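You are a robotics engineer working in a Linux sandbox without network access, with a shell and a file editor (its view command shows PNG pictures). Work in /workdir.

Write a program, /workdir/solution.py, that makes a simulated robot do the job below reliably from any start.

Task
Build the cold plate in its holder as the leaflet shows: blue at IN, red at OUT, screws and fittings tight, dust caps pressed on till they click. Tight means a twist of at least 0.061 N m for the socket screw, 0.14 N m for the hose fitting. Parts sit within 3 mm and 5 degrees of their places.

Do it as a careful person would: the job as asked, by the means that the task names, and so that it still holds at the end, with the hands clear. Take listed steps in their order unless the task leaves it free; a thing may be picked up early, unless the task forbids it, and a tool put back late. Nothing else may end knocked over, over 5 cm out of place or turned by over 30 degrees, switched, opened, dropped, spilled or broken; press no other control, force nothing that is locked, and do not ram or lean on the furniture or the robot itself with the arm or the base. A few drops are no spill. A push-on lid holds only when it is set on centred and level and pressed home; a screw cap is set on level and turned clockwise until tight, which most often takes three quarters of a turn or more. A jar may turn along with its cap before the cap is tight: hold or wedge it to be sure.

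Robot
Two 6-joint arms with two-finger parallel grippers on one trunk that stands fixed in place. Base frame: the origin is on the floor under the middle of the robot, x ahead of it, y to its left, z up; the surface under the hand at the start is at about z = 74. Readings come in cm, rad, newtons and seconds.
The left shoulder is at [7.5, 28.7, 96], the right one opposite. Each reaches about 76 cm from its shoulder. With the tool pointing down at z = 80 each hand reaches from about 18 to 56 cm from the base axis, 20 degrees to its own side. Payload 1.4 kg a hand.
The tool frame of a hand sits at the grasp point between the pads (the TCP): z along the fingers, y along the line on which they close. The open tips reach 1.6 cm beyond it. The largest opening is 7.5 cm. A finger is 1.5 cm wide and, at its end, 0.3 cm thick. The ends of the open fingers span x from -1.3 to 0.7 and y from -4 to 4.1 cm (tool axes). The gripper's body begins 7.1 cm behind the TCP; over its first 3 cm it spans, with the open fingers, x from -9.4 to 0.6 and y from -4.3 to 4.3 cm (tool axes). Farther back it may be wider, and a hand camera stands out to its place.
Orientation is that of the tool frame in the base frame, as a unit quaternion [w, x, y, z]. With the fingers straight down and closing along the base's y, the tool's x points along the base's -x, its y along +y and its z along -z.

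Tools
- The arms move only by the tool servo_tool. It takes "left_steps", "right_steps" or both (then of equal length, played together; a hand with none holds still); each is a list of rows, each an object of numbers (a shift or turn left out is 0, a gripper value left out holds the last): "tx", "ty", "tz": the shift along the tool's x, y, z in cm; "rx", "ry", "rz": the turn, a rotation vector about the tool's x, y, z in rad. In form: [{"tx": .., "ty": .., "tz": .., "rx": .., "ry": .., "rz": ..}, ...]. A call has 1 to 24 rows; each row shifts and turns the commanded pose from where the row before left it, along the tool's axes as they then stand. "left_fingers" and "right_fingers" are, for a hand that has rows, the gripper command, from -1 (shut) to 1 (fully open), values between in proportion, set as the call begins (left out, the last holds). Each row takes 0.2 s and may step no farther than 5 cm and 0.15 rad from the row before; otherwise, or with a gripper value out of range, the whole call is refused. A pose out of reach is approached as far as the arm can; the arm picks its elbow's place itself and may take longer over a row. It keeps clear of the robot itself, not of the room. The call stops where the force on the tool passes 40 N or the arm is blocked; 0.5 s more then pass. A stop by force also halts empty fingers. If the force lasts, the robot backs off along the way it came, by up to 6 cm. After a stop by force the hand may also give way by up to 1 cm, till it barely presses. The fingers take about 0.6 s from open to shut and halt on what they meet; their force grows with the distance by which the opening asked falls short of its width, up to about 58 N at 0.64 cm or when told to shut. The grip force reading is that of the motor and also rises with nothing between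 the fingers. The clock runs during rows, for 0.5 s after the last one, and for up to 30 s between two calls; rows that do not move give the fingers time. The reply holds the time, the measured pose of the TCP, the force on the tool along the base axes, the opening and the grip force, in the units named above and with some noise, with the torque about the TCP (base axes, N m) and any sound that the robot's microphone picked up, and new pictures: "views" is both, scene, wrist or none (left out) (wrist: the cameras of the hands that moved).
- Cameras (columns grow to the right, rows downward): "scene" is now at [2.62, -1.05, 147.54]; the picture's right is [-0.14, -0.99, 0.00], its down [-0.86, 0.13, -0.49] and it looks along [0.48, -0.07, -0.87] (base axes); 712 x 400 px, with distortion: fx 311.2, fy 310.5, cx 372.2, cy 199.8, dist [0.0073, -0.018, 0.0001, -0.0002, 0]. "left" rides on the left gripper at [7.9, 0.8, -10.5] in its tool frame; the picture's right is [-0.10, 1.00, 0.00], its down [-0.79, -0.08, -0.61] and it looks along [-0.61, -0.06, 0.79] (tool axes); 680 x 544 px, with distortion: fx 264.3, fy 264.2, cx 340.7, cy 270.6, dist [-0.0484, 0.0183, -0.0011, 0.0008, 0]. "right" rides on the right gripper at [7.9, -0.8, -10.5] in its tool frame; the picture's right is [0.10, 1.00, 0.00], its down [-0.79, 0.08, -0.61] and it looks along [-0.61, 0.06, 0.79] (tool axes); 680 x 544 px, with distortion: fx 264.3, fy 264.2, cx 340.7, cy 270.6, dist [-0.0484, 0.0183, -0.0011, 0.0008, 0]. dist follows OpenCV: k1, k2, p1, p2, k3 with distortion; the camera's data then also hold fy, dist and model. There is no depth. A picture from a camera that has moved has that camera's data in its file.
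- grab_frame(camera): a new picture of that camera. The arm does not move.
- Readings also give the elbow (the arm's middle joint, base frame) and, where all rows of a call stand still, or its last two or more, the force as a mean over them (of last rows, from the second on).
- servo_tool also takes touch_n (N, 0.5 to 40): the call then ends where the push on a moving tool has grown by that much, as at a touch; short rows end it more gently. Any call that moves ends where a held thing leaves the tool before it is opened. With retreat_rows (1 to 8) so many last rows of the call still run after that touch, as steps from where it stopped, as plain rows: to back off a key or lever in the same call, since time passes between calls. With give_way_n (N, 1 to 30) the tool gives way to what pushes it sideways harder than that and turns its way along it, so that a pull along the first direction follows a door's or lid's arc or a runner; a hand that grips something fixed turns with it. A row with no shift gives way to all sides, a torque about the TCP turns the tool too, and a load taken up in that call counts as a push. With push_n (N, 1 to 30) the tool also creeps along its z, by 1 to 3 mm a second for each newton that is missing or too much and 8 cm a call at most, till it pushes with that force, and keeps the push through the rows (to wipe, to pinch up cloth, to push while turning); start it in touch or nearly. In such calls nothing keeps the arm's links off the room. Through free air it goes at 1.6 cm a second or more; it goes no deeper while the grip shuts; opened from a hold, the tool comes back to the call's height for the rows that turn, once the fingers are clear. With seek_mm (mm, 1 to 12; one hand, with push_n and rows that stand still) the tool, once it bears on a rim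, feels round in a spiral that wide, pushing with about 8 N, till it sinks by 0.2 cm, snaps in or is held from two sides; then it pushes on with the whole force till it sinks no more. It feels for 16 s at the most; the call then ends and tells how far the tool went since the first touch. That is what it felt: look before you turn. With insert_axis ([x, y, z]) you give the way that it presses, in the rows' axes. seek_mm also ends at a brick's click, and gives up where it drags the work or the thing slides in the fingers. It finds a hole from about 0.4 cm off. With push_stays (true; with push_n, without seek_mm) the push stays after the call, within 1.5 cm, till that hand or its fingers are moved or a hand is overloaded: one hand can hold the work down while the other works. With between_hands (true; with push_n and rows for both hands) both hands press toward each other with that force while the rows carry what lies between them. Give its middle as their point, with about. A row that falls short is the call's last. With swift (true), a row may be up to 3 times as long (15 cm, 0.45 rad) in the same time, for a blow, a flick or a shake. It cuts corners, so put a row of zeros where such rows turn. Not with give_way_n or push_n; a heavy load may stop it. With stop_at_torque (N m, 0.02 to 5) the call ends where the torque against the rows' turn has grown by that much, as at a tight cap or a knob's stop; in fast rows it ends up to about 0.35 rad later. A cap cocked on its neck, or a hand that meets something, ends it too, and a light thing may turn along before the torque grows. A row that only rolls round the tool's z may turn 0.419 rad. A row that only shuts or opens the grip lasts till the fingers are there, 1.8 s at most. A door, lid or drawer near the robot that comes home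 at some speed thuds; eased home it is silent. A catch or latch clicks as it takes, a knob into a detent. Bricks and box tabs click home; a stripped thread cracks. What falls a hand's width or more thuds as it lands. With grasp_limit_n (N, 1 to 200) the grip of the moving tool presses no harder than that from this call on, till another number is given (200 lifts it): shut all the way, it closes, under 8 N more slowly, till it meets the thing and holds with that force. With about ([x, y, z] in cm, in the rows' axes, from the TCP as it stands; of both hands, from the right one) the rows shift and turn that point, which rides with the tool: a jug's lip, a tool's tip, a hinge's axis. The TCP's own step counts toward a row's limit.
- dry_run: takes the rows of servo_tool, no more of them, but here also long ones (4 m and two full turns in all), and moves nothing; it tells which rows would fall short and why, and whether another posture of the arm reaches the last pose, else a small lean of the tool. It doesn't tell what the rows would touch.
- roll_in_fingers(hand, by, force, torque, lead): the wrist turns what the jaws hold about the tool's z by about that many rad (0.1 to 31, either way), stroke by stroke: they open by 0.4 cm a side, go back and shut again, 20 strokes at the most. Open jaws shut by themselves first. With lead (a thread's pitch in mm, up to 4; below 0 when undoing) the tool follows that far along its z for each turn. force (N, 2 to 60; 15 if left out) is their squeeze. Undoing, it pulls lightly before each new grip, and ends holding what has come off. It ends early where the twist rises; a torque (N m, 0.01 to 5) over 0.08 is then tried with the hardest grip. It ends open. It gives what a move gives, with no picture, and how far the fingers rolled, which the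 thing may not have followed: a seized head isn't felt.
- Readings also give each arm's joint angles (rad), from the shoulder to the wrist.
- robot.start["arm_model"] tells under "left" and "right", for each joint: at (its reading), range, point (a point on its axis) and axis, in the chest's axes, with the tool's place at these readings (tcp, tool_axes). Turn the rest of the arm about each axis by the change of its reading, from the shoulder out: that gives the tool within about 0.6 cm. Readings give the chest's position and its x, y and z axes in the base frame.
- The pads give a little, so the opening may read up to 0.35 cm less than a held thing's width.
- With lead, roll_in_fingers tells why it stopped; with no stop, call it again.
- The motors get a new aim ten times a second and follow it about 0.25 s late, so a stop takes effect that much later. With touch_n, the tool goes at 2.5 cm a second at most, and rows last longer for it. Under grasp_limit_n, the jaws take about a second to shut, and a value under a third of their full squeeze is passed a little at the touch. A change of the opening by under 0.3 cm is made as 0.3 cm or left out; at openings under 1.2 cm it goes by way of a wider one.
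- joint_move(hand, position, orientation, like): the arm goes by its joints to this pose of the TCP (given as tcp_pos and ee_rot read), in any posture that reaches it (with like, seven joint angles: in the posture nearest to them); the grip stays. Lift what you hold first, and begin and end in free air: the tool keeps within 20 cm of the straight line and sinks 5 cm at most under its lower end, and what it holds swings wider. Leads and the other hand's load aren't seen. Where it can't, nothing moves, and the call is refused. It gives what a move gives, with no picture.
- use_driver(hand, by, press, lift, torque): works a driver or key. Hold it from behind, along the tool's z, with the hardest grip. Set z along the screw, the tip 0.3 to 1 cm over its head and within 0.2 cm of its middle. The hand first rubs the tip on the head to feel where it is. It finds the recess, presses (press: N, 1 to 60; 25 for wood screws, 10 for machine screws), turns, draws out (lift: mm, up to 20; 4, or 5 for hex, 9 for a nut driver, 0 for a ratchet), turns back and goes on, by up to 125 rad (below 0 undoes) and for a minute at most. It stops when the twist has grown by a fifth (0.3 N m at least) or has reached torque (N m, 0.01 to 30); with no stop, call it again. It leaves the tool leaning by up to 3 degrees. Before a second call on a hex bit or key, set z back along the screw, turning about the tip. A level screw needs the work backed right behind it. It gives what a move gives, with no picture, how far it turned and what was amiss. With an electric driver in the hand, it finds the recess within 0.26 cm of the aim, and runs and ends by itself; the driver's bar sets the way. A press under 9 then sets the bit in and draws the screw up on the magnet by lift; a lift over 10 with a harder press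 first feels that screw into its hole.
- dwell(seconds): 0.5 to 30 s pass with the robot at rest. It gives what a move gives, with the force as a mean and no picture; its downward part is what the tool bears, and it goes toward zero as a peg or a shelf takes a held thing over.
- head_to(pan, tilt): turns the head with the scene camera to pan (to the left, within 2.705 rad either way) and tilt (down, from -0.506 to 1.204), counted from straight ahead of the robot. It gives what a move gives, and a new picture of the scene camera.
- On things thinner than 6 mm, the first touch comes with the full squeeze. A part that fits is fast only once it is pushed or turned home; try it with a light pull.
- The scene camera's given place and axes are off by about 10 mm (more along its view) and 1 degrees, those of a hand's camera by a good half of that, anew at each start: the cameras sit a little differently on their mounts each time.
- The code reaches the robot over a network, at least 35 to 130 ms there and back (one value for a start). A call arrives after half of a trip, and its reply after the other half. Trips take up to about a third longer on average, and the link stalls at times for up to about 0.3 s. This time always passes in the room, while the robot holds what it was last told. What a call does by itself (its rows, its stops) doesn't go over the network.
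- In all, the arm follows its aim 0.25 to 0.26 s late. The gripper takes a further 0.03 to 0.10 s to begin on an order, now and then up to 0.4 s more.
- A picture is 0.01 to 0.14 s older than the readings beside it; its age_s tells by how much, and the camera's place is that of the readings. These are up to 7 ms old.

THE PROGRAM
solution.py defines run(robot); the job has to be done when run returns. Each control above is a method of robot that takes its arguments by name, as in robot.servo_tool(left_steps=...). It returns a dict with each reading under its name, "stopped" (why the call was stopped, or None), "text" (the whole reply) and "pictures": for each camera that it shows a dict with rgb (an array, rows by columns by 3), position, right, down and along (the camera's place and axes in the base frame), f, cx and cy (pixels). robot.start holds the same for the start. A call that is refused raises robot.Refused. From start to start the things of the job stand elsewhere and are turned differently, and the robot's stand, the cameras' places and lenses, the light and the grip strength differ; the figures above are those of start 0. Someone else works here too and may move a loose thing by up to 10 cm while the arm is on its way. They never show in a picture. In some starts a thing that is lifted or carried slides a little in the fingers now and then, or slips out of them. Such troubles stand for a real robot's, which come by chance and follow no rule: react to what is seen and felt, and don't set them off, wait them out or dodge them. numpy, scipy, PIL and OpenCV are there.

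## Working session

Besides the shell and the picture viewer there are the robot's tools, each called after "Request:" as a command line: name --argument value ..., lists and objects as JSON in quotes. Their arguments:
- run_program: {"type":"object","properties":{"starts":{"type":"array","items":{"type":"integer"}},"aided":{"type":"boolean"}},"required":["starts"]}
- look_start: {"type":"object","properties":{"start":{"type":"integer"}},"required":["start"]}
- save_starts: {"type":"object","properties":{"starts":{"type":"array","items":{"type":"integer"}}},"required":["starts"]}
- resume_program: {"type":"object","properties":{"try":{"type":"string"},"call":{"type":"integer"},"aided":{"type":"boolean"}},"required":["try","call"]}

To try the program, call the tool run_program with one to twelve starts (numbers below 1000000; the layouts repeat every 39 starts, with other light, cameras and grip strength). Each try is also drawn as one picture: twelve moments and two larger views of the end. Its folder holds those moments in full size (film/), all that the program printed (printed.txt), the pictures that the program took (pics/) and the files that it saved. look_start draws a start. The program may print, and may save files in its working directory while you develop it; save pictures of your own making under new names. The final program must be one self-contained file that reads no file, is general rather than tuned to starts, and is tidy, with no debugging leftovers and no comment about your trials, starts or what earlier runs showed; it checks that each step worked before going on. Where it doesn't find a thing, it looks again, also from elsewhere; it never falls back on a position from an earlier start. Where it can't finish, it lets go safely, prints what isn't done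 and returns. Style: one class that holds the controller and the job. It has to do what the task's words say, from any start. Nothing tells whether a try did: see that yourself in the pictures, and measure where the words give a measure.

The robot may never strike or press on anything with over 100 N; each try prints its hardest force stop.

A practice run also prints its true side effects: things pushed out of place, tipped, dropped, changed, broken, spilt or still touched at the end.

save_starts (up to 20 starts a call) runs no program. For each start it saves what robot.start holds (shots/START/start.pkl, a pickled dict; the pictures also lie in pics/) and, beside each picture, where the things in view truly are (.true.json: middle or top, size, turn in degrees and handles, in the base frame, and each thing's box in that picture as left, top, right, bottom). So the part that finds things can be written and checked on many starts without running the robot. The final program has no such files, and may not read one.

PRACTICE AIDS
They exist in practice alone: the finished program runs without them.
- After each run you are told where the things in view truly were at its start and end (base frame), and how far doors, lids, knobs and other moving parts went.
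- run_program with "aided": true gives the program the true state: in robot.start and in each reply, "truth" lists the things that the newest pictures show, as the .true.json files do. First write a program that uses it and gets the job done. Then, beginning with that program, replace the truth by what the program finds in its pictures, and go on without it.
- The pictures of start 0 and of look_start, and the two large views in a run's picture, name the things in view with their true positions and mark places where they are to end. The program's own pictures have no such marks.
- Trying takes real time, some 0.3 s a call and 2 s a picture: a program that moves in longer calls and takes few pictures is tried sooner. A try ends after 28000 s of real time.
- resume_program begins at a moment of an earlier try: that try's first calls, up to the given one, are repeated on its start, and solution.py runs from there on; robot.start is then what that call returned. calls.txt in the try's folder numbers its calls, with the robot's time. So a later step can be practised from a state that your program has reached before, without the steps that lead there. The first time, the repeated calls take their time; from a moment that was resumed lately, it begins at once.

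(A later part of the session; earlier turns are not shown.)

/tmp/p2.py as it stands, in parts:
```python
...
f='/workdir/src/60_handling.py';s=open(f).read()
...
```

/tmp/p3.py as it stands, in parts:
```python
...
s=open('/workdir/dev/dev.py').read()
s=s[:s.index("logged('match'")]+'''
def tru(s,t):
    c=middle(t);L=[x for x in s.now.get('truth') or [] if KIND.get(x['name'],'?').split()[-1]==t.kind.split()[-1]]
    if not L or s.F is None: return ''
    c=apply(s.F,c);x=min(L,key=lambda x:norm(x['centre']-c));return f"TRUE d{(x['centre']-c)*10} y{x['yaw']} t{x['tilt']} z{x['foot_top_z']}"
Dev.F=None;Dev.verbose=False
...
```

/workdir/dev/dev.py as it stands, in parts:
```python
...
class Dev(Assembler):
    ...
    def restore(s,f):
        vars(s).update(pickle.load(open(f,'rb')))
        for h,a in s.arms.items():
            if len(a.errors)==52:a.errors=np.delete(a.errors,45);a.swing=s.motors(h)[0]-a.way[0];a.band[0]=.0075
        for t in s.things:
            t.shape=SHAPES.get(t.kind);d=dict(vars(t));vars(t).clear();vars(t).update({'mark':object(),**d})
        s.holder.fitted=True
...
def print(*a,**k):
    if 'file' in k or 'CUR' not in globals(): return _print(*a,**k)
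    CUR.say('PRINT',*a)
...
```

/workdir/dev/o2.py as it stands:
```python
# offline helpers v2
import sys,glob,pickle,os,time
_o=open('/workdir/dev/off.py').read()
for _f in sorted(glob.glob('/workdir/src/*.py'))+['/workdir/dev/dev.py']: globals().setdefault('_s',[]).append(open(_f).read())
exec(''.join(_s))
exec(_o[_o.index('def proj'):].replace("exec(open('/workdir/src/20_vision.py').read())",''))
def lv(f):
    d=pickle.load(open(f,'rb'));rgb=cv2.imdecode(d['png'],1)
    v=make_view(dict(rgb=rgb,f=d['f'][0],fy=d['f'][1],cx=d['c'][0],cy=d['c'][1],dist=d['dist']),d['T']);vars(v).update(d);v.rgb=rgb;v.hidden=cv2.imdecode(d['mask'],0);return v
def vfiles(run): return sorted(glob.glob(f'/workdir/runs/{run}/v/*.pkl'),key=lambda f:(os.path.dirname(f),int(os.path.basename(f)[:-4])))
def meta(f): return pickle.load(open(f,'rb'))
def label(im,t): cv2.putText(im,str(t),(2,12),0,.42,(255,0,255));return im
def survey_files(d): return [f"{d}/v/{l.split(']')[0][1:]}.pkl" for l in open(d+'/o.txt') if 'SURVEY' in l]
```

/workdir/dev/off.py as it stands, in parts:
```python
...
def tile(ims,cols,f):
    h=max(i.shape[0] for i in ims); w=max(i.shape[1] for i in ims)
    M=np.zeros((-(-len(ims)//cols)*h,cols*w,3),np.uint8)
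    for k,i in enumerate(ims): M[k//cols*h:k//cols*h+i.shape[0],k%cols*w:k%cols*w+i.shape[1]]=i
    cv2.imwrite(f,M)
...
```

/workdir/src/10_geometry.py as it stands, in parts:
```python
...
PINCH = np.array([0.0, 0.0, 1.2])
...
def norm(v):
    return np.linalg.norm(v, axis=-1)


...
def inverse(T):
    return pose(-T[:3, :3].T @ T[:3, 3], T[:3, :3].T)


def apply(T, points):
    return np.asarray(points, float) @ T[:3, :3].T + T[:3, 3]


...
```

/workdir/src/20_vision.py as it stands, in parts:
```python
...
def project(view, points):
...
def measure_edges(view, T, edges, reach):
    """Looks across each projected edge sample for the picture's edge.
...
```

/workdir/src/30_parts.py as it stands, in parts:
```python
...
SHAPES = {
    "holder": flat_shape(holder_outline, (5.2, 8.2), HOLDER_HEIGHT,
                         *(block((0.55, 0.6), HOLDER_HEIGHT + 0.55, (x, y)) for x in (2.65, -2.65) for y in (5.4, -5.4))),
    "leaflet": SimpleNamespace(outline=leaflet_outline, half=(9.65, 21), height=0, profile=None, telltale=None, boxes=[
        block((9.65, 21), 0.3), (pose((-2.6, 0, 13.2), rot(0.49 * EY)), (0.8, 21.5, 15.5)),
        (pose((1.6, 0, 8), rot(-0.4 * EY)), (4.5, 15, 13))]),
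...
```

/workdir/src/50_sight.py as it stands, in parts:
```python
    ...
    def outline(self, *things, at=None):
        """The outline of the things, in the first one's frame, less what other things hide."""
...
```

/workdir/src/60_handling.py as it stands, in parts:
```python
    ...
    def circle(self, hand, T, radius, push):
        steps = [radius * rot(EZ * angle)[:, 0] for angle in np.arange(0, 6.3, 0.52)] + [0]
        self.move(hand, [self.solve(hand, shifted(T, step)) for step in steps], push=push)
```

```bash
cd /workdir && grep -E "PRINT|STOPPED|TEXT|SEATED|CHECKP|CRASH|plan|strokes" runs/039_start55/o.txt | cut -c1-170 | head -90
```

```text
[110] CHECKPOINT prepared
[110] plan base (54.85,27.08,74.16|y87.4 t0.4@-89) left way5 lean28 m7.02 f0.0 
[154] SEATED base True [0.93, 0.93, 0.92] TRUE d[-0.02 -0.66  5.25] y-90.0 t0 z[74.8, 76.5]
[154] CHECKPOINT base
[154] plan fin (44.48,5.36,73.89|y10.8 t1.1@148) left way15 lean25 m7.11 f0.0 
[186] SEATED fin False [0.81, 0.81, 0.59] TRUE d[-0.04 -0.92  0.41] y90.0 t0 z[75.4, 76.7]
[190] plan fin (54.57,6.73,75.39|y90.6 t0.1@-103) left way15 lean25 m7.11 f0.0 
[221] SEATED fin True [0.8, 0.79, 0.55] TRUE d[-0.13 -0.75  1.75] y90.0 t1 z[75.4, 76.7]
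[221] CHECKPOINT fin
[221] plan fin (36.19,5.47,73.99|y133.1 t1.1@39) left way15 lean19 m7.18 f0.0 
[253] SEATED fin True [0.82, 0.82, 0.4] TRUE d[-0.08 -0.67  0.75] y-90.0 t0 z[75.3, 76.6]
[253] CHECKPOINT fin
[253] plan gasket (42.25,26.71,75.85|y90.9 t0.3@120) left way5 lean33 m7.00 f0.0 
[288] SEATED gasket True [0.83, 0.83, 0.52] TRUE d[ 0.42 -0.07  0.5 ] y-90.0 t0 z[75.6, 75.8]
[288] CHECKPOINT gasket
[288] plan manifold (51.98,43.51,74.19|y-11.0 t0.7@-30) left way0 lean36 m6.97 f0.0 
[322] SEATED manifold False [0.81, 0.82, 0.81] TRUE d[ 1.24 -0.55 -1.9 ] y-90.0 t0 z[75.8, 77.4]
[326] plan manifold (54.48,8.82,75.82|y-89.5 t0.1@-138) left way0 lean39 m6.93 f0.0 
[362] SEATED manifold True [0.89, 0.89, 0.88] TRUE d[-0.03 -0.47  0.5 ] y-90.0 t0 z[75.8, 77.4]
[362] CHECKPOINT manifold
[362] plan screw (36.18,-24.85,74.27|y53.8 t85.9@55) right way0 lean-21 m7.01 f0.0 
[400] SEATED screw True [0.56, 0.46, 0.45] TRUE d[ 0.02 -0.45  0.5 ] y151.0 t0 z[75.5, 78.2]
[400] CHECKPOINT screw
[400] plan screw (36.41,-7.05,74.16|y-94.7 t85.4@-95) right way5 lean5 m7.32 f0.0 VIA (38.20,-25.91,74.22|y120.1 t85.4@120)
[425] plan screw (38.41,-26.04,74.28|y126.8 t85.2@126) right way0 lean-24 m6.97 f0.0 
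[477] SEATED screw True [0.6, 0.37, 0.34] TRUE d[-0.09 -0.5   0.5 ] y-151.0 t0 z[75.5, 78.2]
[477] CHECKPOINT screw
[477] plan screw (46.16,0.23,74.16|y-91.6 t85.5@-91) right way5 lean33 m6.94 f0.0 
[526] SEATED screw True [0.49, 0.42, 0.39] TRUE d[ 0.02 -0.5   2.5 ] y175.0 t9 z[75.7, 78.5]
[526] CHECKPOINT screw
[526] plan screw (43.41,-11.61,74.24|y64.5 t85.6@65) left way0 lean-24 m3.03 f0.0 
[565] SEATED screw True [0.62, 0.47, 0.42] TRUE d[-0.09 -0.45  0.5 ] y89.0 t0 z[75.5, 78.2]
[565] CHECKPOINT screw
[565] strokes left 19 (56.20,3.72,79.03|y-140.2 t142.8@40)
[626] STOPPED stopped in row 2 (left hand): the held thing left the tool; the commanded pose is now the measured one
[726] STOPPED stopped in row 2 (left hand): the held thing left the tool; the commanded pose is now the measured one
[756] STOPPED stopped in row 2 (left hand): the held thing left the tool; the commanded pose is now the measured one
[766] STOPPED stopped in row 2 (left hand): the held thing left the tool; the commanded pose is now the measured one
[771] STOPPED stopped in row 2 (left hand): the held thing left the tool; the commanded pose is now the measured one
[779] STOPPED stopped in row 2 (left hand): the held thing left the tool; the commanded pose is now the measured one
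[788] STOPPED stopped in row 2 (left hand): the held thing left the tool; the commanded pose is now the measured one
[800] CHECKPOINT tight
[800] strokes left 23 (52.42,13.47,79.08|y-117.5 t168.5@62)
[965] CHECKPOINT tight
[965] strokes left 23 (52.43,3.80,79.10|y-127.3 t159.9@53)
[1147] CHECKPOINT tight
[1147] strokes left 23 (56.42,13.51,79.08|y-116.0 t168.5@64)
[1326] CHECKPOINT tight
[1326] plan blue fitting (40.11,0.55,74.97|y14.1 t90.4@-166) left way5 lean39 m6.93 f0.0 
[1360] PRINT Mishap: the blue fitting does not line up with its seat
[1372] plan blue fitting (39.25,-0.32,74.92|y-15.6 t91.3@165) left way5 lean39 m6.93 f0.0 
[1390] plan blue fitting (39.24,-0.34,74.88|y-15.6 t92.0@165) left way5 lean39 m6.93 f0.0 
[1423] SEATED blue fitting True [0.66, 0.6, 0.37] TRUE d[-0.06  0.53  0.  ] y-153.0 t0 z[77.3, 80.5]
[1423] CHECKPOINT blue fitting
[1423] strokes left 23 (54.44,11.09,79.23|y-119.2 t168.5@61)
[1698] CHECKPOINT tight
[1698] plan red fitting (61.39,-7.00,75.00|y165.2 t90.9@-15) right way0 lean45 m6.62 f0.0 VIA (37.11,-26.29,75.09|y75.1 t90.0@75)
[1724] plan red fitting (36.82,-26.68,75.24|y-108.5 t91.2@74) right way0 lean-24 m6.97 f0.0 
[1774] SEATED red fitting True [0.63, 0.58, 0.37] TRUE d[-0.   -0.47  0.  ] y150.0 t0 z[77.3, 80.5]
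[1774] CHECKPOINT red fitting
[1774] strokes left 23 (54.36,6.13,79.24|y-124.0 t151.4@56)
[1908] CHECKPOINT tight
[1908] plan blue cap (61.92,-2.98,74.81|y-3.4 t89.6@-2) right way0 lean45 m6.48 f0.0 VIA (37.02,-21.38,74.70|y-59.8 t90.0@-60)
[1931] plan blue cap (37.40,-21.49,74.81|y-60.3 t89.8@-63) right way0 lean-24 m6.97 f0.0 
[1969] TEXT ['heard: snap'] ['heard']
[1971] STOPPED stopped in row 14 (right hand): the force on the tool passed its limit at 40 N (the readings are from after the stop); the commanded pose is now the measur
[1971] TEXT ['stops so far: 1, the hardest at 40 N'] ['stops so far']
[1972] TEXT ['stops so far: 1, the hardest at 40 N'] ['stops so far']
[1975] TEXT ['stops so far: 1, the hardest at 40 N'] ['stops so far']
[1977] PRINT Mishap: the blue cap does not line up with its seat
[1978] TEXT ['stops so far: 1, the hardest at 40 N'] ['stops so far']
[1979] TEXT ['stops so far: 1, the hardest at 40 N'] ['stops so far']
[1980] TEXT ['stops so far: 1, the hardest at 40 N'] ['stops so far']
[1981] TEXT ['stops so far: 1, the hardest at 40 N'] ['stops so far']
[1982] TEXT ['stops so far: 1, the hardest at 40 N'] ['stops so far']
[1983] TEXT ['stops so far: 1, the hardest at 40 N'] ['stops so far']
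[1984] TEXT ['stops so far: 1, the hardest at 40 N'] ['stops so far']
[1985] TEXT ['stops so far: 1, the hardest at 40 N'] ['stops so far']
[1986] TEXT ['stops so far: 1, the hardest at 40 N'] ['stops so far']
[1987] TEXT ['stops so far: 1, the hardest at 40 N'] ['stops so far']
[1988] STOPPED stopped in row 4 (right hand): the force on the tool passed its limit at 40 N (the readings are from after the stop); the commanded pose is now the measure
[1988] TEXT ['stops so far: 2, the hardest at 40 N'] ['stops so far']
[1989] STOPPED stopped in row 6 (right hand): the force on the tool passed its limit at 41 N (the readings are from after the stop); the commanded pose is now the measure
[1989] TEXT ['stops so far: 3, the hardest at 41 N'] ['stops so far']
[1990] STOPPED stopped in row 5 (right hand): the force on the tool passed its limit at 43 N (the readings are from after the stop); the commanded pose is now the measure
[1990] TEXT ['stops so far: 4, the hardest at 43 N'] ['stops so far']
[1991] TEXT ['stops so far: 4, the hardest at 43 N'] ['stops so far']
[1992] TEXT ['stops so far: 4, the hardest at 43 N'] ['stops so far']
[1993] STOPPED stopped in row 2 (right hand): the force on the tool passed its limit at 59 N (the readings are from after the stop); the commanded pose is now the measure
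[1993] TEXT ['stops so far: 5, the hardest at 59 N'] ['stops so far']
```

```bash
cd /workdir; for s in 55 42; do grep -E "CHECKPOINT|END|calibrate" runs/039_start$s/time.txt | awk '{print $1,$2,$3, "| d", $1-a, $2-b, int($3-c); a=$1;b=$2;c=$3}'; done; grep -c grab_frame runs/039_start55/t.txt
```

```text
19 25 24.1 | d 19 25 24
44 52 49.3 | d 25 27 25
110 168 157.8 | d 66 116 108
154 232 213.5 | d 44 64 55
221 349 315.5 | d 67 117 102
253 404 365.4 | d 32 55 49
288 456 409.5 | d 35 52 44
362 566 492.7 | d 74 110 83
400 626 549.2 | d 38 60 56
477 741 658.2 | d 77 115 109
526 817 725.0 | d 49 76 66
565 868 783.1 | d 39 51 58
800 2513 1121.2 | d 235 1645 338
965 3223 1365.0 | d 165 710 243
1147 4197 1625.8 | d 182 974 260
1326 5134 1889.9 | d 179 937 264
1423 5274 2020.7 | d 97 140 130
1698 6090 2377.6 | d 275 816 356
1774 6243 2488.2 | d 76 153 110
1908 6842 2678.5 | d 134 599 190
2559 7777 3670.4 | d 651 935 991
19 27 26.7 | d 19 27 26
44 55 54.2 | d 25 28 27
111 187 191.9 | d 67 132 137
153 259 249.3 | d 42 72 57
185 313 294.0 | d 32 54 44
232 396 372.7 | d 47 83 78
273 460 431.0 | d 41 64 58
318 548 496.0 | d 45 88 65
418 784 631.3 | d 100 236 135
491
```

```bash
cd /workdir && grep -v "stops so far" runs/039_start55/o.txt | awk -F'[][]' '$2>=1940 && $2<=1978' | cut -c1-170; head -32 runs/039_start8/o.txt | cut -c1-190
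```

```text
[1940] lower -0.10 1 calls
[1943] take True w1.36
[1944] grasp 0.97 1 0.3 0.0 0.9 -0.0 -3.2 0.0 (37.28,-21.51,78.29|y-56.9 t86.4@-61) TRUE d[ 0.77  2.69 -1.49] y30.0 t90 z[77.3, 79.1]
[1947] grasp 0.83 1 -0.0 0.0 -0.0 -0.0 0.0 0.0 (54.09,11.52,82.86|y45.8 t0.8@-76) TRUE d[-0.   -0.56  0.36] y-149.0 t3 z[82.8, 85.0]
[1949] witness True (57.61,18.60,86.54|y159.9 t131.6@-22)
[1951] grasp 0.81 2 0.5 0.1 -0.6 0.0 1.3 -0.0 (54.25,10.92,80.69|y45.6 t2.0@42) TRUE d[0.22 0.07 0.14] y-150.0 t4 z[80.7, 82.8]
[1958] settle True 7 calls 0.3 0.5 1.1 0.0 -0.3 0.2
[1960] grasp 0.82 2 -0.1 0.0 0.0 0.0 0.5 -0.0 (54.61,11.21,80.47|y45.6 t0.3@84) TRUE d[-0.1   0.4   0.25] y-150.0 t2 z[80.5, 82.6]
[1962] settle True 2 calls 0.5 0.1 -0.0 0.1 0.0 0.1
[1964] grasp 0.84 2 -0.2 -0.0 -0.3 0.0 0.6 -0.0 (54.52,11.26,80.40|y45.7 t0.5@38) TRUE d[ 0.65 -0.03 -0.05] y-150.0 t1 z[80.4, 82.5]
[1966] circle 0.1 2 z79.46 [2.1, 1.5, -1.4]
[1967] circle 0.2 3 z78.68 [2.3, 2.5, 0.5]
[1968] circle 0.1 8 z78.40 [-5.0, -5.2, 8.1]
[1969] TEXT ['heard: snap'] ['heard']
[1969] circle 0.1 15 z77.82 [-7.6, -7.6, 14.5]
[1970] circle 0.1 22 z77.16 [-5.4, -6.5, 17.8]
[1971] STOPPED stopped in row 14 (right hand): the force on the tool passed its limit at 40 N (the readings are from after the stop); the commanded pose is now the measur
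[1971] circle 0.1 30 z78.01 [0.8, 1.2, 2.7]
[1974] grasp 0.22 2 0.0 0.0 0.0 0.0 0.0 0.0 (54.80,11.48,77.98|y45.4 t0.2@83) TRUE d[-2.09 -2.24  5.18] y-151.0 t1 z[78.5, 80.6]
[1974] misfit 0.41 -0.42 3.0 2.8 -4.2 -0.2 0.0 -0.1 TRUE d[-2.09 -2.24  5.18] y-151.0 t1 z[78.5, 80.6]
[1977] grasp 0.31 2 0.0 0.0 0.0 0.0 0.0 0.0 (54.45,11.19,78.49|y45.1 t2.3@53) TRUE d[-1.79 -1.68  3.09] y-151.0 t3 z[78.8, 80.9]
[1977] PRINT Mishap: the blue cap does not line up with its seat
[3] bench ['(52.95,6.52,74.00|y-0.0 t0.0@0)', '(71.99,29.16,74.00|y3.2 t0.0@0)', '(74.98,-15.45,74.00|y-179.9 t0.0@0)'] 5.5 14.8 0.0 0.0 0.0 0.0
[19] calibrate left 9
[44] calibrate right 9
[57] inspect gasket True 0.92 s0.0 (40.85,24.65,75.66|y90.0 t0.3@-33) TRUE d[ 1.13 -1.27  0.36] y-90.0 t0 z[75.7, 75.9]
[61] inspect manifold True 0.62 s0.0 (51.76,45.80,74.15|y-88.5 t0.5@-152) TRUE d[ 1.17 -0.76 -1.51] y-88.0 t0 z[74.0, 75.6]
[65] inspect base True 0.94 s0.0 (50.10,29.03,74.18|y81.9 t0.7@60) TRUE d[ 0.57 -1.14  3.5 ] y-98.0 t0 z[74.0, 75.7]
[69] inspect fin True 0.62 s0.0 (46.22,15.33,73.88|y69.1 t2.3@176) TRUE d[2.59 0.92 0.92] y69.0 t0 z[74.0, 75.3]
[73] inspect fin True 0.70 s0.0 (40.31,42.26,74.08|y153.2 t1.9@-158) TRUE d[ 0.79 -2.26 -1.07] y-27.0 t0 z[74.0, 75.3]
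[78] inspect blue fitting False 0.32 s0.0 (61.70,2.98,74.38|y169.5 t45.8@170) TRUE d[ -54.22 -177.72   -3.97] y156.0 t90 z[74.0, 76.2]
[82] inspect blue fitting True 0.64 s0.0 (39.14,4.84,74.99|y161.0 t91.4@-20) TRUE d[2.12 1.41 1.46] y-20.0 t90 z[74.0, 76.2]
[87] inspect red fitting True 0.66 s0.0 (56.76,-15.46,75.18|y156.2 t88.5@156) TRUE d[-1.56  2.26 -1.25] y156.0 t90 z[74.0, 76.2]
[92] inspect blue cap True 0.78 s0.5 (60.55,2.52,74.62|y57.8 t89.9@58) TRUE d[-1.22  0.45  0.81] y-122.0 t90 z[74.0, 75.4]
[97] inspect red cap True 0.89 s0.4 (53.21,-7.99,74.75|y-68.6 t89.3@-67) TRUE d[-1.53  1.26 -0.61] y116.0 t90 z[74.0, 75.4]
[102] inspect screw True 0.56 s0.5 (39.30,9.97,74.17|y81.1 t85.0@81) TRUE d[ 2.52 -1.79  0.12] y-170.0 t85 z[73.7, 74.9]
[107] inspect screw True 0.56 s0.3 (43.69,-22.86,74.13|y-53.5 t85.7@-54) TRUE d[ 1.52 -3.28  0.73] y-157.0 t85 z[73.7, 74.9]
[111] inspect screw True 0.54 s0.5 (39.85,-13.02,74.44|y-0.0 t0.5@157) TRUE d[ 1.1   0.39 -0.91] y-90.0 t0 z[74.4, 77.1]
[116] inspect screw False 0.55 s0.5 (39.36,9.81,74.23|y80.3 t85.3@80) TRUE d[ 1.71 -0.11 -0.43] y-170.0 t85 z[73.7, 74.9]
[121] inspect screw False 0.52 s0.5 (53.65,-13.81,74.25|y-30.2 t85.3@-30) TRUE d[-70.73  50.03  13.41] y18.0 t0 z[74.4, 77.1]
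[125] inspect screw False 0.70 s0.2 (43.56,-23.09,74.20|y-47.8 t85.4@-48) TRUE d[ 1.8  -1.95 -0.06] y-157.0 t85 z[73.7, 74.9]
[129] inspect screw True 0.63 s0.7 (47.74,-9.56,74.37|y-0.0 t0.7@-139) TRUE d[ 0.2   0.85 -0.16] y18.0 t0 z[74.4, 77.1]
[129] survey 8 views; missing []
[129] CHECKPOINT prepared
[129] plan base (50.10,29.03,74.18|y81.9 t0.7@60) left way0 lean33 m7.00 f0.0 
[132] find True 0.91 (50.05,29.04,74.11|y82.2 t0.4@33)
[134] settle True 1 calls -1.6 0.7 -0.4 0.1 0.5 0.3
[135] find True 0.91 (50.07,29.07,74.05|y82.1 t0.2@-20)
[136] settle True 1 calls -0.4 0.9 0.1 0.1 0.1 0.1
[137] lower -0.00 1 calls
[140] take True w5.59
[141] grasp 0.83 1 0.0 -0.0 0.1 -0.0 -0.2 -0.0 (49.40,28.79,76.23|y82.0 t1.9@19) TRUE d[ 1.48 -1.72  1.97] y-98.0 t2 z[75.7, 77.8]
[144] grasp 0.83 1 0.1 -0.0 0.1 0.0 0.2 -0.0 (52.43,7.42,76.65|y-89.6 t2.7@-68) TRUE d[ 0.22 -0.9   4.74] y90.0 t3 z[76.3, 78.6]
[150] settle True 6 calls 0.2 0.2 -1.8 0.1 0.2 0.1
```

```bash
cd /workdir && cat > dev/tl.py <<'E'
import sys,re,ast
run,a,b,h=sys.argv[1],int(sys.argv[2]),int(sys.argv[3]),sys.argv[4];keys=sys.argv[5].split(',') if len(sys.argv)>5 else ['tcp_pos','wrist_force']
for l in open(f'/workdir/runs/{run}/t.txt'):
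    n=int(l[1:l.index(']')])
    if a<=n<=b and 'grab_frame' not in l:
        print(n,l.split(' ')[1][:5],re.search(r'\{.*?\}',l).group(0).replace('_steps','').replace("'",'').replace('grasp_limit_n','lim')[:44],*[(re.search(h+'_'+k+r': ([^|]*)',l) or [0,''])[1].strip() for k in keys])
E
python dev/tl.py 039_start8 143 177 left "tcp_pos,wrist_force,joint angles"
```

```text
143 servo {left: 4} [53.0, 8.02, 78.81] [-5.4, 1.9, -3.1] [0.358, 0.97, 0.0, 1.18, 0.745, 1.093, -1.157]
145 servo {left: 4} [53.43, 7.68, 77.49] [0.7, -0.4, -0.9] [0.358, 0.995, 0.0, 1.196, 0.682, 1.079, -1.159]
146 servo {left: 5} [53.31, 7.49, 77.56] [0.2, 0.0, -0.7] [0.358, 0.995, 0.0, 1.194, 0.686, 1.065, -1.155]
147 servo {left: 5} [53.41, 7.27, 77.39] [-0.2, 1.3, -2.1] [0.358, 1.004, 0.0, 1.189, 0.679, 1.058, -1.155]
148 servo {left: 5} [53.47, 7.27, 77.09] [-2.3, 1.1, -3.8] [0.358, 1.004, 0.0, 1.201, 0.66, 1.058, -1.155]
149 servo {left: 5} [53.44, 7.24, 77.52] [-0.2, -0.5, -3.1] [0.358, 1.002, 0.0, 1.183, 0.684, 1.056, -1.159]
150 servo {left: 5} [53.5, 7.18, 77.49] [-2.2, 2.1, -4.0] [0.36, 1.002, 0.0, 1.187, 0.677, 1.056, -1.155]
152 servo {left: 3} [53.5, 7.18, 77.46] [-1.2, 0.7, -2.6] [0.36, 1.002, 0.0, 1.187, 0.675, 1.056, -1.155]
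153 servo {left: 3} [53.48, 7.16, 77.41] [0.4, 0.8, -1.0] [0.36, 1.004, 0.0, 1.187, 0.675, 1.056, -1.155]
154 servo {left: 2} [53.52, 7.17, 77.35] [-1.6, 2.7, 0.8] [0.358, 1.004, 0.0, 1.189, 0.672, 1.056, -1.155]
155 servo {left: 2} [53.4, 7.25, 77.76] [6.7, -1.6, -6.2] [0.358, 0.993, 0.0, 1.192, 0.682, 1.056, -1.159]
157 servo {left: 4} [53.48, 7.12, 77.95] [0.4, 1.1, -3.9] [0.36, 0.993, 0.0, 1.182, 0.689, 1.056, -1.161]
159 servo {left: 3} [53.52, 7.1, 77.87] [0.0, 0.0, -3.4] [0.36, 0.995, 0.0, 1.183, 0.684, 1.056, -1.161]
160 servo {left: 3} [53.58, 7.08, 77.56] [-0.2, 0.4, -1.6] [0.36, 1.0, 0.0, 1.187, 0.674, 1.056, -1.161]
161 servo {left: 3} [53.57, 7.09, 77.48] [-1.6, 2.1, 1.2] [0.36, 1.002, 0.0, 1.187, 0.672, 1.056, -1.161]
162 servo {left: 2} [53.48, 7.52, 77.7] [1.8, -1.2, -6.0] [0.353, 0.997, 0.0, 1.187, 0.689, 1.054, -1.162]
164 servo {left: 4} [53.53, 7.29, 77.9] [1.3, 0.0, -3.4] [0.356, 0.995, 0.0, 1.182, 0.691, 1.054, -1.162]
166 servo {left: 4} [53.37, 7.21, 77.56] [1.7, -1.0, -4.4] [0.36, 0.995, 0.0, 1.197, 0.672, 1.054, -1.159]
167 servo {left: 5} [53.42, 7.18, 77.66] [1.6, -0.7, -4.4] [0.36, 0.995, 0.0, 1.194, 0.675, 1.056, -1.159]
168 servo {left: 5} [53.69, 7.12, 78.12] [0.8, 0.7, -3.3] [0.36, 0.993, 0.0, 1.176, 0.688, 1.056, -1.155]
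169 servo {left: 4} [53.42, 7.2, 77.6] [0.9, 0.5, -3.8] [0.36, 0.995, 0.0, 1.196, 0.674, 1.056, -1.161]
170 servo {left: 5} [53.42, 7.3, 77.62] [0.9, -0.2, -3.3] [0.358, 0.995, 0.0, 1.196, 0.675, 1.058, -1.157]
171 servo {left: 5} [53.44, 7.36, 77.6] [-0.5, 0.4, -3.6] [0.358, 0.995, 0.0, 1.197, 0.675, 1.059, -1.157]
172 servo {left: 5} [53.45, 7.22, 78.0] [-0.3, 0.4, -3.8] [0.358, 0.993, 0.0, 1.182, 0.695, 1.056, -1.161]
174 servo {left: 3} [53.55, 7.21, 77.76] [-2.0, 1.7, -2.5] [0.358, 0.998, 0.0, 1.182, 0.686, 1.056, -1.161]
175 servo {left: 3} [53.58, 7.14, 77.5] [-1.7, 1.2, -1.0] [0.36, 1.004, 0.0, 1.182, 0.679, 1.056, -1.161]
176 servo {left: 3} [53.58, 7.13, 77.45] [-2.0, 1.5, 0.0] [0.36, 1.005, 0.0, 1.182, 0.679, 1.056, -1.161]
177 servo {left: 2} [53.42, 7.23, 77.65] [1.1, -0.2, -5.6] [0.36, 1.0, 0.0, 1.182, 0.691, 1.056, -1.161]
```

```bash
cd /workdir && python - <<'E'
import re
out='';last=0
for l in open('runs/039_start55/o.txt'):
    n=int(l[1:l.index(']')]) if l.startswith('[') else 0
    if n>1910:break
    if 'strokes' in l: out+='\n\n'+l.strip()[:40]
    elif 'twist' in l:
        w=l.split()
        if n-last>3: out+=f'\n {n} {w[3]} {w[4].split("|")[0]}:'
        out+=f' {float(w[2])*100:.0f}';last=n
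    elif 'left the tool' in l: out+=' X'
print(out)
E
```

```text
[565] strokes left 19 (56.20,3.72,79.03|
 588 w0.68 (56.95,3.97,78.13: 4 3 5 2 6 6 4 3 5 X
 657 w0.61 (57.01,4.00,78.22: 3 6 4 5 5 6 5 4 5
 688 w0.58 (57.04,4.01,78.24: 3 2 5 6 6 3 3 5 5
 719 w0.58 (57.07,4.03,78.12: 2 7 10 X
 749 w0.68 (56.98,4.01,78.12: 13 4 8 X
 765 w0.61 (57.03,4.08,78.14: 10 X X
 778 w0.61 (57.01,4.02,78.18: 13 X X
 797 w0.61 (57.01,4.07,78.14: 15

[800] strokes left 23 (52.42,13.47,79.08
 822 w0.71 (52.51,13.58,78.05: 3 3 4 2 8 6 6 5 2 4 5
 881 w0.61 (52.61,13.67,78.05: 2 3 4 2 2 4 3 4 3 1 5
 918 w0.68 (52.68,13.75,77.90: 2 5 2 6 5 6 6 5 7 16 13
 956 w0.61 (52.56,13.71,77.97: 1 16 22

[965] strokes left 23 (52.43,3.80,79.10|
 989 w0.68 (52.89,4.10,78.17: 5 3 6 5 4 5 7 2 3 4 3
 1046 w0.71 (52.73,4.09,78.11: 6 3 6 2 6 4 5 5 4 3 3
 1083 w0.61 (52.67,4.02,78.10: 0 2 4 3 4 2 3 4 2 9 13
 1120 w0.71 (52.71,4.06,77.97: 10 6 11 15 10 5 11 12 13

[1147] strokes left 23 (56.42,13.51,79.0
 1172 w0.71 (56.60,13.74,78.07: 7 4 5 5 3 5 5 5 5 5 3
 1230 w0.71 (56.57,13.65,77.97: 4 2 3 3 4 4 6 4 4 3 3
 1267 w0.68 (56.53,13.67,77.92: 3 4 5 3 2 2 2 6 10 13 14
 1305 w0.68 (56.58,13.67,77.89: 2 11 18 9 5 15 15

[1423] strokes left 23 (54.44,11.09,79.2
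 1450 w2.04 (54.58,11.25,78.15: 5 4 7 7 4 7 5 7 5 4 6
 1512 w2.01 (54.56,11.20,78.16: 4 4 5 7 8 5 5 7 7 6 4
 1550 w2.04 (54.65,11.29,78.31: 2 4 2 5 11 18 24 48 15 47 17
 1591 w2.01 (54.55,11.16,78.13: 13 47 16 48 15 50 14 47 17 48 15
 1629 w2.01 (54.63,11.25,78.22: 13 47 17 49 14 48 13 49 19 47 16
 1668 w2.01 (54.64,11.25,78.08: 16 48 12 51 13 51 13 47 20 47

[1774] strokes left 23 (54.36,6.13,79.24
 1797 w2.01 (54.77,6.59,78.29: 2 3 7 6 6 5 6 3 5 4 3
 1847 w2.04 (54.70,6.58,78.08: 6 7 10 9 5 9 8 9 8 7 5
 1884 w2.01 (54.71,6.61,78.14: 7 5 4 5 5 19 26 35
```

```bash
cd /workdir && awk '$1>=800 && $1<=965 {print $1,$2,$3,$4}' runs/039_start55/time.txt | awk 'NR<6 || (NR>11 && NR<18) || (NR>23&&NR<28)' | tr '\n' ';'; echo; grep -hE "misfit" runs/039_start55/o.txt runs/039_start42/o.txt | awk -F'[][]' '$2<1900' | cut -c1-125; grep -E "SEATED|PRINT" runs/039_start42/o.txt | cut -c1-60
```

```text
800 2513 1121.2 CHECKPOINT;800 2513 1121.2 strokes;804 2517 1126.4 settle;812 2569 1145.1 settle;822 2645 1165.6 twist;843 2713 1187.3 twist;846 2723 1190.4 twist;849 2734 1193.5 twist;852 2745 1196.5 twist;881 2901 1267.9 twist;884 2913 1271.2 twist;905 2995 1292.9 twist;908 3006 1296.0 twist;911 3016 1299.1 twist;918 3044 1311.0 twist;
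[147] misfit 0.21 0.29 0.4 -2.0 2.4 0.3 -0.4 -0.1 TRUE d[-0.35  2.01  4.81] y-90.0 t0 z[75.0, 76.8]
[154] misfit 0.07 0.09 0.0 0.7 0.6 0.1 -0.6 -0.0 TRUE d[ 0.02 -0.66  4.69] y-90.0 t0 z[74.8, 76.5]
[179] misfit 0.06 0.10 0.6 0.0 0.9 -0.1 -0.1 -0.1 TRUE d[-0.6  -0.7   0.83] y90.0 t0 z[75.4, 76.7]
[186] misfit 0.02 0.15 0.0 0.2 1.3 -0.4 -0.1 -0.1 TRUE d[-0.04 -0.92  0.41] y90.0 t0 z[75.4, 76.7]
[214] misfit 0.01 0.13 0.0 0.0 1.2 0.1 -0.1 -0.2 TRUE d[-0.02 -0.69  0.51] y90.0 t1 z[75.4, 76.7]
[221] misfit 0.02 0.12 0.1 0.1 1.0 -0.0 -0.6 -0.2 TRUE d[-0.07 -0.75  0.74] y90.0 t1 z[75.4, 76.7]
[246] misfit 0.07 0.01 -0.6 0.0 0.1 -0.0 0.1 -0.2 TRUE d[ 0.55 -0.7   0.7 ] y-90.0 t0 z[75.3, 76.6]
[253] misfit 0.02 -0.03 0.1 0.0 -0.5 -0.2 -0.6 -0.3 TRUE d[-0.01 -0.69  1.29] y-90.0 t0 z[75.3, 76.6]
[281] misfit 0.07 0.53 -0.3 0.1 4.8 -0.4 0.0 0.3 TRUE d[ 0.3  -0.74 -0.33] y-90.0 t0 z[76.0, 76.3]
[288] misfit 0.09 0.06 -0.4 -0.6 0.2 -0.2 -0.4 0.2 TRUE d[ 0.42 -0.08  0.34] y-90.0 t0 z[75.6, 75.8]
[315] misfit 0.06 0.05 -0.5 0.1 0.4 0.1 -0.2 0.0 TRUE d[ 0.52 -0.79  0.14] y-90.0 t0 z[75.8, 77.4]
[322] misfit 0.16 0.37 -1.4 -0.0 2.4 0.8 0.9 0.2 TRUE d[ 1.24 -0.55 -1.9 ] y-90.0 t0 z[75.8, 77.4]
[355] misfit 0.03 0.11 -0.2 -0.1 0.7 -0.3 0.3 -0.1 TRUE d[ 0.13 -0.6  -0.18] y-90.0 t1 z[75.8, 77.5]
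[362] misfit 0.02 0.07 0.0 -0.2 0.6 -0.0 -0.1 -0.1 TRUE d[-0.01 -0.48 -0.08] y-90.0 t0 z[75.8, 77.4]
[392] misfit 0.09 1.12 -0.9 0.0 11.2 -0.1 0.2 -0.2 TRUE d[-0.08 -0.51  0.27] y149.0 t5 z[76.6, 79.4]
[400] misfit 0.00 -0.01 0.0 0.0 -0.1 0.0 -0.1 -0.0 TRUE d[ 0.   -0.47  0.56] y151.0 t0 z[75.5, 78.2]
[468] misfit 0.11 1.20 -0.5 -0.9 12.0 0.2 -0.6 0.2 TRUE d[-0.46 -0.58  0.55] y-152.0 t1 z[76.7, 79.4]
[477] misfit 0.03 -0.07 -0.2 0.2 -0.7 -0.2 -0.2 -0.0 TRUE d[ 0.14 -0.73  1.16] y-151.0 t0 z[75.5, 78.2]
[517] misfit 0.02 1.28 -0.2 -0.1 12.8 -0.0 -0.1 0.0 TRUE d[ 1.26 -1.46 -0.33] y166.0 t0 z[76.8, 79.5]
[526] misfit 0.04 -0.04 -0.3 -0.0 -0.4 0.1 -0.4 -0.0 TRUE d[ 0.42 -0.43  2.88] y175.0 t9 z[75.7, 78.5]
[557] misfit 0.09 1.29 -0.4 -0.7 12.9 0.7 0.1 0.1 TRUE d[ 0.33  0.4  -0.38] y89.0 t1 z[76.7, 79.5]
[565] misfit 0.03 -0.01 -0.1 0.3 -0.1 -0.1 -0.0 0.0 TRUE d[-0.01 -0.78  0.63] y89.0 t0 z[75.5, 78.2]
[1416] misfit 0.33 0.14 3.3 0.1 1.4 0.3 -1.2 -0.3 TRUE d[-0.03  0.5   0.57] y-151.0 t12 z[77.2, 80.9]
[1423] misfit 0.05 -0.00 0.5 0.0 -0.0 0.2 -1.4 0.0 TRUE d[-0.13  0.54  0.01] y-153.0 t0 z[77.3, 80.5]
[1765] misfit 0.08 0.05 -0.2 -0.8 0.5 -0.2 0.1 -0.3 TRUE d[ 0.12  0.24 -0.52] y150.0 t0 z[77.3, 80.5]
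[1774] misfit 0.04 0.01 0.4 -0.1 0.1 -0.3 -1.3 0.0 TRUE d[-0.04 -0.48 -0.12] y150.0 t0 z[77.3, 80.5]
[145] misfit 0.05 0.16 -0.0 0.4 1.0 0.6 -0.2 -0.1 TRUE d[ 0.05 -0.41  4.27] y-90.0 t0 z[74.8, 76.6]
[153] misfit 0.04 0.05 -0.0 -0.3 0.3 -0.0 -0.3 -0.2 TRUE d[0.03 0.25 4.94] y-90.0 t0 z[74.8, 76.5]
[178] misfit 0.10 0.09 0.1 1.0 0.8 -0.2 -0.2 0.2 TRUE d[-0.02 -1.73  1.93] y90.0 t1 z[75.5, 76.9]
[185] misfit 0.07 0.01 0.6 0.4 -0.2 -0.2 0.8 0.0 TRUE d[-0.58 -0.13  0.94] y90.0 t3 z[75.3, 76.7]
[224] misfit 0.06 0.08 -0.3 0.5 0.6 0.4 -0.1 -0.1 TRUE d[ 0.27 -0.2   0.12] y89.0 t0 z[75.3, 76.6]
[232] misfit 0.03 -0.04 0.0 0.2 -0.6 0.3 -0.5 -0.3 TRUE d[-0.02  0.07  1.38] y89.0 t0 z[75.3, 76.6]
[265] misfit 0.06 0.68 -0.0 0.4 6.5 0.2 -0.1 0.3 TRUE d[ 0.06 -0.15 -0.01] y-90.0 t0 z[76.2, 76.5]
[273] misfit 0.04 -0.00 -0.2 0.1 -0.3 0.2 0.1 0.1 TRUE d[0.24 0.12 0.78] y-90.0 t0 z[75.6, 75.8]
[310] misfit 0.06 0.12 0.3 0.2 0.9 0.2 -0.2 0.2 TRUE d[-0.25  0.09 -0.37] y-90.0 t0 z[75.8, 77.4]
[318] misfit 0.08 0.03 0.1 0.5 0.1 -0.1 -0.2 0.3 TRUE d[-0.02 -0.29  0.42] y-90.0 t0 z[75.8, 77.4]
[411] misfit 0.10 1.15 -0.8 -0.5 11.5 0.3 0.8 0.1 TRUE d[-0.55 -1.76  0.04] y176.0 t3 z[76.6, 79.4]
[153] SEATED base True [0.85, 0.85, 0.85] TRUE d[0.01 0.26 5
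[185] SEATED fin True [0.72, 0.63, 0.56] TRUE d[-0.5  -0.1  
[232] SEATED fin True [0.82, 0.82, 0.54] TRUE d[-0.08  0.04 
[273] SEATED gasket True [0.76, 0.76, 0.76] TRUE d[0.24 0.11
[318] SEATED manifold True [0.89, 0.89, 0.89] TRUE d[-0.04 -
[353] PRINT Mishap: the screw does not line up with its seat
[414] PRINT Stopped because the left arm has no free way to 
[414] PRINT Mishap: the left arm has no free way to [ 22.  4
[418] PRINT Mishap: the right arm has no free way to [ 22. -
```

```bash
cd /workdir && awk -F'[][]' '$2>=1326 && $2<=1392' runs/039_start55/o.txt | cut -c1-150; echo; awk -F'[][]' '$2>=318 && $2<=386' runs/039_start42/o.txt | cut -c1-150
```

```text
[1326] CHECKPOINT tight
[1326] plan blue fitting (40.11,0.55,74.97|y14.1 t90.4@-166) left way5 lean39 m6.93 f0.0 
[1328] find True 0.65 (40.15,0.52,75.09|y13.9 t90.3@-167)
[1331] settle True 2 calls 1.7 -2.0 -0.1 -0.2 -0.2 0.1
[1332] find True 0.63 (40.15,0.57,75.07|y14.4 t90.3@-166)
[1333] settle True 1 calls 0.5 -0.7 -0.6 0.1 0.1 0.1
[1334] lower -0.08 1 calls
[1337] take True w0.85
[1338] grasp 0.39 1 6.5 1.5 6.5 0.0 14.5 0.0 (39.96,0.60,77.97|y-168.3 t75.4@-167) TRUE d[3.56 0.47 4.21] y-76.0 t90 z[77.5, 80.1]
[1340] grasp 0.58 1 -0.7 0.7 -0.4 -0.1 -0.2 -0.0 (54.53,10.97,80.23|y45.5 t0.6@84) TRUE d[-4.37 -1.32 -0.27] y-145.0 t14 z[79.9, 83.6]
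[1341] witness False (21.62,-44.96,101.94|y139.7 t159.8@-41)
[1342] grasp 0.64 1 0.9 1.8 0.5 -0.1 1.6 -0.0 (54.69,11.14,78.45|y45.5 t1.5@-153) TRUE d[-5.53 -0.59 -1.47] y-145.0 t14 z[78.1, 81.8]
[1350] settle True 8 calls -0.6 0.5 -0.1 -0.1 0.1 0.1
[1351] grasp 0.35 1 -1.9 4.2 -1.8 0.2 -17.3 -0.0 (54.54,10.76,77.64|y45.7 t17.3@46) TRUE d[-10.74   0.64  -0.63] y-145.0 t16 z[77.2, 81.0]
[1355] settle True 4 calls 0.6 0.1 0.3 -0.2 -0.0 0.1
[1356] grasp 0.37 1 -6.1 1.1 -7.6 0.1 -3.8 -0.0 (54.00,10.49,77.61|y45.6 t3.9@49) TRUE d[-4.71  7.82 -2.07] y-145.0 t1 z[77.4, 80.6]
[1359] settle True 3 calls 0.0 0.3 0.0 -0.0 -0.3 -0.2
[1360] grasp 0.36 1 -5.9 0.5 -11.8 0.1 -17.5 0.0 (53.64,10.20,77.79|y45.2 t17.3@46) TRUE d[ 1.33 14.13 -3.15] y-146.0 t5 z[77.3, 80.8]
[1360] PRINT Mishap: the blue fitting does not line up with its seat
[1364] settle True 2 calls 0.9 -1.0 -0.0 -0.1 -0.2 0.1
[1365] lower -0.01 1 calls
[1372] inspect blue fitting True 0.70 s0.0 (39.25,-0.32,74.92|y-15.6 t91.3@165) TRUE d[1.05 1.03 2.13] y-106.0 t90 z[73.7, 76.4]
[1372] plan blue fitting (39.25,-0.32,74.92|y-15.6 t91.3@165) left way5 lean39 m6.93 f0.0 
[1374] find True 0.63 (39.30,-0.28,74.99|y-15.7 t91.3@165)
[1377] settle True 2 calls 0.7 -1.0 -0.9 -0.1 -0.1 0.1
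[1378] find True 0.69 (39.29,-0.29,75.00|y-16.4 t91.2@165)
[1381] settle True 3 calls -0.5 -1.1 -0.4 -0.1 0.1 -0.3
[1382] lower -0.09 1 calls
[1386] take False w2.52
[1390] inspect blue fitting True 0.70 s0.0 (39.24,-0.34,74.88|y-15.6 t92.0@165) TRUE d[1.1  1.1  2.73] y-106.0 t90 z[73.7, 76.4]
[1390] plan blue fitting (39.24,-0.34,74.88|y-15.6 t92.0@165) left way5 lean39 m6.93 f0.0 
[1392] find True 0.60 (39.29,-0.30,75.01|y-15.9 t92.0@165)

[318] misfit 0.08 0.03 0.1 0.5 0.1 -0.1 -0.2 0.3 TRUE d[-0.02 -0.29  0.42] y-90.0 t0 z[75.8, 77.4]
[318] SEATED manifold True [0.89, 0.89, 0.89] TRUE d[-0.04 -0.27  0.5 ] y-90.0 t0 z[75.8, 77.4]
[318] CHECKPOINT manifold
[318] plan screw (20.31,-5.20,74.15|y-62.4 t85.5@-63) right way5 lean42 m6.90 f0.0 
[320] find True 0.58 (20.14,-5.30,74.09|y-62.3 t85.5@-63)
[323] settle True 2 calls 1.4 -0.5 4.1 0.1 -0.3 0.2
[324] find True 0.55 (20.17,-5.30,74.03|y-61.8 t85.5@-62)
[326] settle True 2 calls 0.4 -0.4 1.4 0.0 -0.2 0.0
[329] lower 0.12 3 calls
[332] take True w0.7
[333] grasp 0.54 1 -3.7 3.0 -3.3 -0.3 -7.7 -0.0 (20.14,-5.13,78.76|y119.7 t93.3@-62) TRUE d[ 3.46 -0.18 -1.85] y-162.0 t86 z[77.9, 79.1]
[335] grasp 0.36 1 0.0 0.0 0.0 -0.0 -0.0 -0.0 (40.41,-8.46,79.28|y-45.2 t0.4@-50) TRUE d[ 4.05 -0.74  1.73] y153.0 t6 z[79.4, 82.2]
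[337] witness True (51.64,-5.32,89.98|y110.2 t138.6@-58)
[339] grasp 0.52 2 -0.2 0.1 -0.1 -0.0 -0.7 -0.0 (40.00,-8.55,78.11|y-44.9 t0.6@-2) TRUE d[4.13 0.11 1.39] y153.0 t7 z[78.2, 81.0]
[346] settle True 7 calls 0.4 -0.3 0.2 -0.3 0.1 -0.2
[348] grasp 0.51 2 0.2 0.2 -0.2 -0.1 0.1 -0.1 (40.15,-8.46,77.67|y-45.2 t0.4@84) TRUE d[3.77 0.08 0.85] y153.0 t8 z[77.7, 80.5]
[350] lower 0.86 2 calls
[353] grasp 0.34 2 0.0 0.0 0.0 0.0 0.0 0.0 (40.04,-8.52,77.78|y-44.5 t0.5@81) TRUE d[ 4.86 -0.37  0.7 ] y154.0 t8 z[77.8, 80.6]
[353] PRINT Mishap: the screw does not line up with its seat
[357] settle True 1 calls -0.3 -1.7 1.3 -0.1 -0.1 0.0
[359] lower 0.00 2 calls
[366] inspect screw True 0.69 s0.3 (22.68,1.26,74.11|y-58.5 t84.9@-58) TRUE d[ 2.45 -0.52  0.72] y-168.0 t85 z[73.7, 74.9]
[366] plan screw (22.68,1.26,74.11|y-58.5 t84.9@-58) right way5 lean42 m6.90 f0.0 
[368] find True 0.45 (22.67,1.25,74.05|y-58.4 t84.9@-58)
[371] settle True 2 calls -1.0 -0.6 1.2 -0.1 0.0 -0.0
[372] find True 0.57 (22.67,1.29,74.21|y-59.1 t84.9@-59)
[374] settle True 2 calls -0.6 -0.4 -1.5 -0.1 -0.1 0.1
[375] lower -0.07 1 calls
[378] take True w0.7
[379] grasp 0.44 1 -4.4 -2.4 -4.7 -0.1 -17.4 -0.0 (23.32,1.50,78.44|y119.5 t102.0@-59) TRUE d[-0.64 -1.96 -3.59] y-158.0 t85 z[77.1, 78.5]
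[381] grasp 0.27 1 0.0 0.0 0.0 0.0 0.0 0.0 (40.10,-8.58,79.25|y-44.9 t0.7@-128) TRUE d[ 1.36 -4.44  0.96] y177.0 t18 z[79.3, 82.2]
[384] witness True (46.69,-4.90,82.12|y115.2 t141.5@-66)
[386] grasp 0.47 2 6.6 1.0 3.1 0.1 15.7 0.1 (40.19,-9.13,78.91|y-44.6 t16.0@134) TRUE d[ 0.93 -1.78 -2.08] y178.0 t18 z[78.5, 81.5]
```

```bash
cd /workdir && sed -n '/^def proj/,$p' dev/off.py | cut -c1-220 | head -40
```

```text
def proj(v,Pw,T=None):
    X=apply(inverse(v.T if T is None else T),Pw); z=np.maximum(X[...,2],1e-3); x=X[...,0]/z;y=X[...,1]/z
    k1,k2,p1,p2,k3=v.dist; r=np.minimum(x*x+y*y,4);g=1+r*(k1+r*k2)
    return np.stack([x*g+2*p1*x*y+p2*(r+2*x*x),y*g+p1*(r+2*y*y)+2*p2*x*y],-1)*v.f+v.c
def rect(v,Tp,xr,yr,s,grid=1,T=None):
    xs=np.arange(*xr,1/s*np.sign(xr[1]-xr[0]));ys=np.arange(*yr,1/s*np.sign(yr[1]-yr[0]));X,Y=np.meshgrid(xs,ys)
    uv=proj(v,apply(Tp,np.stack([X,Y,0*X],-1)),T).astype(np.float32)
    im=cv2.remap(v.rgb,uv[...,0],uv[...,1],cv2.INTER_CUBIC)[...,::-1].copy()
    if grid:
        for x in np.arange(np.ceil(min(xr)),max(xr),grid):
            i=int(abs(x-xr[0])*s);cv2.putText(im,f'{x:g}',(i-4,10),0,.35,(255,0,255))
            for y in np.arange(np.ceil(min(yr)),max(yr),grid):
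                j=int(abs(y-yr[0])*s);cv2.circle(im,(i,j),1,(0,0,255),-1);cv2.putText(im,f'{y:g}',(0,j+3),0,.35,(255,0,255))
    return im
exec(open('/workdir/src/20_vision.py').read())
def prep(v):
    v.image=v.rgb.astype(np.float32)/200; v.hidden=np.zeros(v.rgb.shape[:2],np.uint8); v.hidden[:3]=v.hidden[-3:]=255; v.hidden[:,:3]=v.hidden[:,-3:]=255
    return v
def draw(v,T,outline,sc=3,pad=15,im=None,size=None):
    e=outline(apply(inverse(T),v.T[:3,3])); uv=project(v,apply(T,e[:,:3])); r,s,c,seen=measure_edges(v,T,e,2)
    ok=(uv>=0).all(1)&(uv<v.rgb.shape[1::-1]).all(1)
    lo=np.maximum(uv[ok].min(0)-pad,0).astype(int);hi=(uv[ok].max(0)+pad).astype(int)
    if size: sc=min(size[0]/(hi[0]-lo[0]),size[1]/(hi[1]-lo[1]))
    im=cv2.resize(v.rgb[lo[1]:hi[1],lo[0]:hi[0],::-1],None,fx=sc,fy=sc,interpolation=cv2.INTER_CUBIC)
    good=np.zeros(len(e),int);good[seen]=1+((np.abs(s)<.8)&(c>.04))
    for p,g in zip(uv,good): cv2.circle(im,tuple(int(x) for x in ((p-lo+.5)*sc-.5)*16),14,[(255,255,0),(255,0,255),(0,255,0)][g],-1,cv2.LINE_AA,4)
    return im
def tile(ims,cols,f):
    h=max(i.shape[0] for i in ims); w=max(i.shape[1] for i in ims)
    M=np.zeros((-(-len(ims)//cols)*h,cols*w,3),np.uint8)
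    for k,i in enumerate(ims): M[k//cols*h:k//cols*h+i.shape[0],k%cols*w:k%cols*w+i.shape[1]]=i
    cv2.imwrite(f,M)
def shape_fit(items,fn,p,names,its=4,basis=np.eye(6),spread=[1,1,1,.1,.1,.1],reaches=(4,2,2)):
    """items: list of [views,T]; fn(eye,p)"""
    p=np.array(p,float)
    for it in range(its):
        A=np.eye(len(p))/.1**2;b=np.zeros(len(p));sc=[];res=[]
        for item in items:
            f=fit_pose(item[0],item[1],lambda e:fn(e,p),spread,reaches,basis(item[1]) if callable(basis) else basis); item[1]=T=f.T; sc.append(f.score)
            Js=[];rs=[];ws=[]
```

```bash
cd /workdir && cat >> dev/o2.py <<'E'
def crop(v,c,r=2.2,px=300,things=(),gamma=.75):
    """square crop of +-r cm round world point c, with outlines [(kind,T)]"""
    u=project(v,np.array(c));h=r*v.f[0]/((c-v.T[:3,3])@v.T[:3,2]);sc=px/2/h
    M=np.array([[sc,0,px/2-sc*u[0]],[0,sc,px/2-sc*u[1]]]);im=cv2.warpAffine(v.rgb[...,::-1],M,(px,px),flags=cv2.INTER_CUBIC);im=(255*(im/255.)**gamma).astype(np.uint8)
    for k,T in things:
        e=SHAPES[k].outline(apply(inverse(T),v.T[:3,3]));uv=project(v,apply(T,e[:,:3]));_,s,cc,seen=measure_edges(v,T,e,2)
        good=np.zeros(len(e),int);good[seen]=1+((np.abs(s)<.8)&(cc>.04))
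        for p,g in zip(uv,good): cv2.circle(im,tuple(int(x) for x in np.clip(M@np.r_[p,1],-999,999)*16),14,[(255,255,0),(255,0,255),(0,255,0)][g],-1,cv2.LINE_AA,4)
    return im
def V(run,n): return lv(f'/workdir/runs/{run}/v/{n}.pkl')
def offline(run,ck,n=None):
    """Dev at a checkpoint, with the readings of call n"""
    import re,ast
    global CUR
    CUR=s=Dev(SimpleNamespace(start=pickle.load(open('/workdir/shots/0/start.pkl','rb'))));s.say=lambda *a:None
    s.restore(f'/workdir/runs/{run}/ck_{ck}.pkl')
    for l in open(f'/workdir/runs/{run}/t.txt'):
        if int(l[1:l.index(']')])>(n or ck):break
        for k,x in re.findall(r'\| ((?:left|right)_[^:]*): ([^|]*)',l):
            try:s.now[k]=ast.literal_eval(x.strip())
            except Exception:pass
    return s
print=_print
E
cat > /tmp/v1.py <<'E'
exec(open('/workdir/dev/o2.py').read())
ims=[]
for n in(333,335,338,339,379,381,385,386):
    v=V('039_start42',n);ref=V('039_start42',n+(v.hand=='left'));c=apply(ref.tool,PINCH)
    T=min([T for k,T in ref.things if k=='screw'],key=lambda T:norm(T[:3,3]-c))
    ims.append(label(crop(v,c,things=[('screw',T)]),n))
tile(ims,4,'/tmp/a.png')
E
python /tmp/v1.py
```

```text
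(no output)
```

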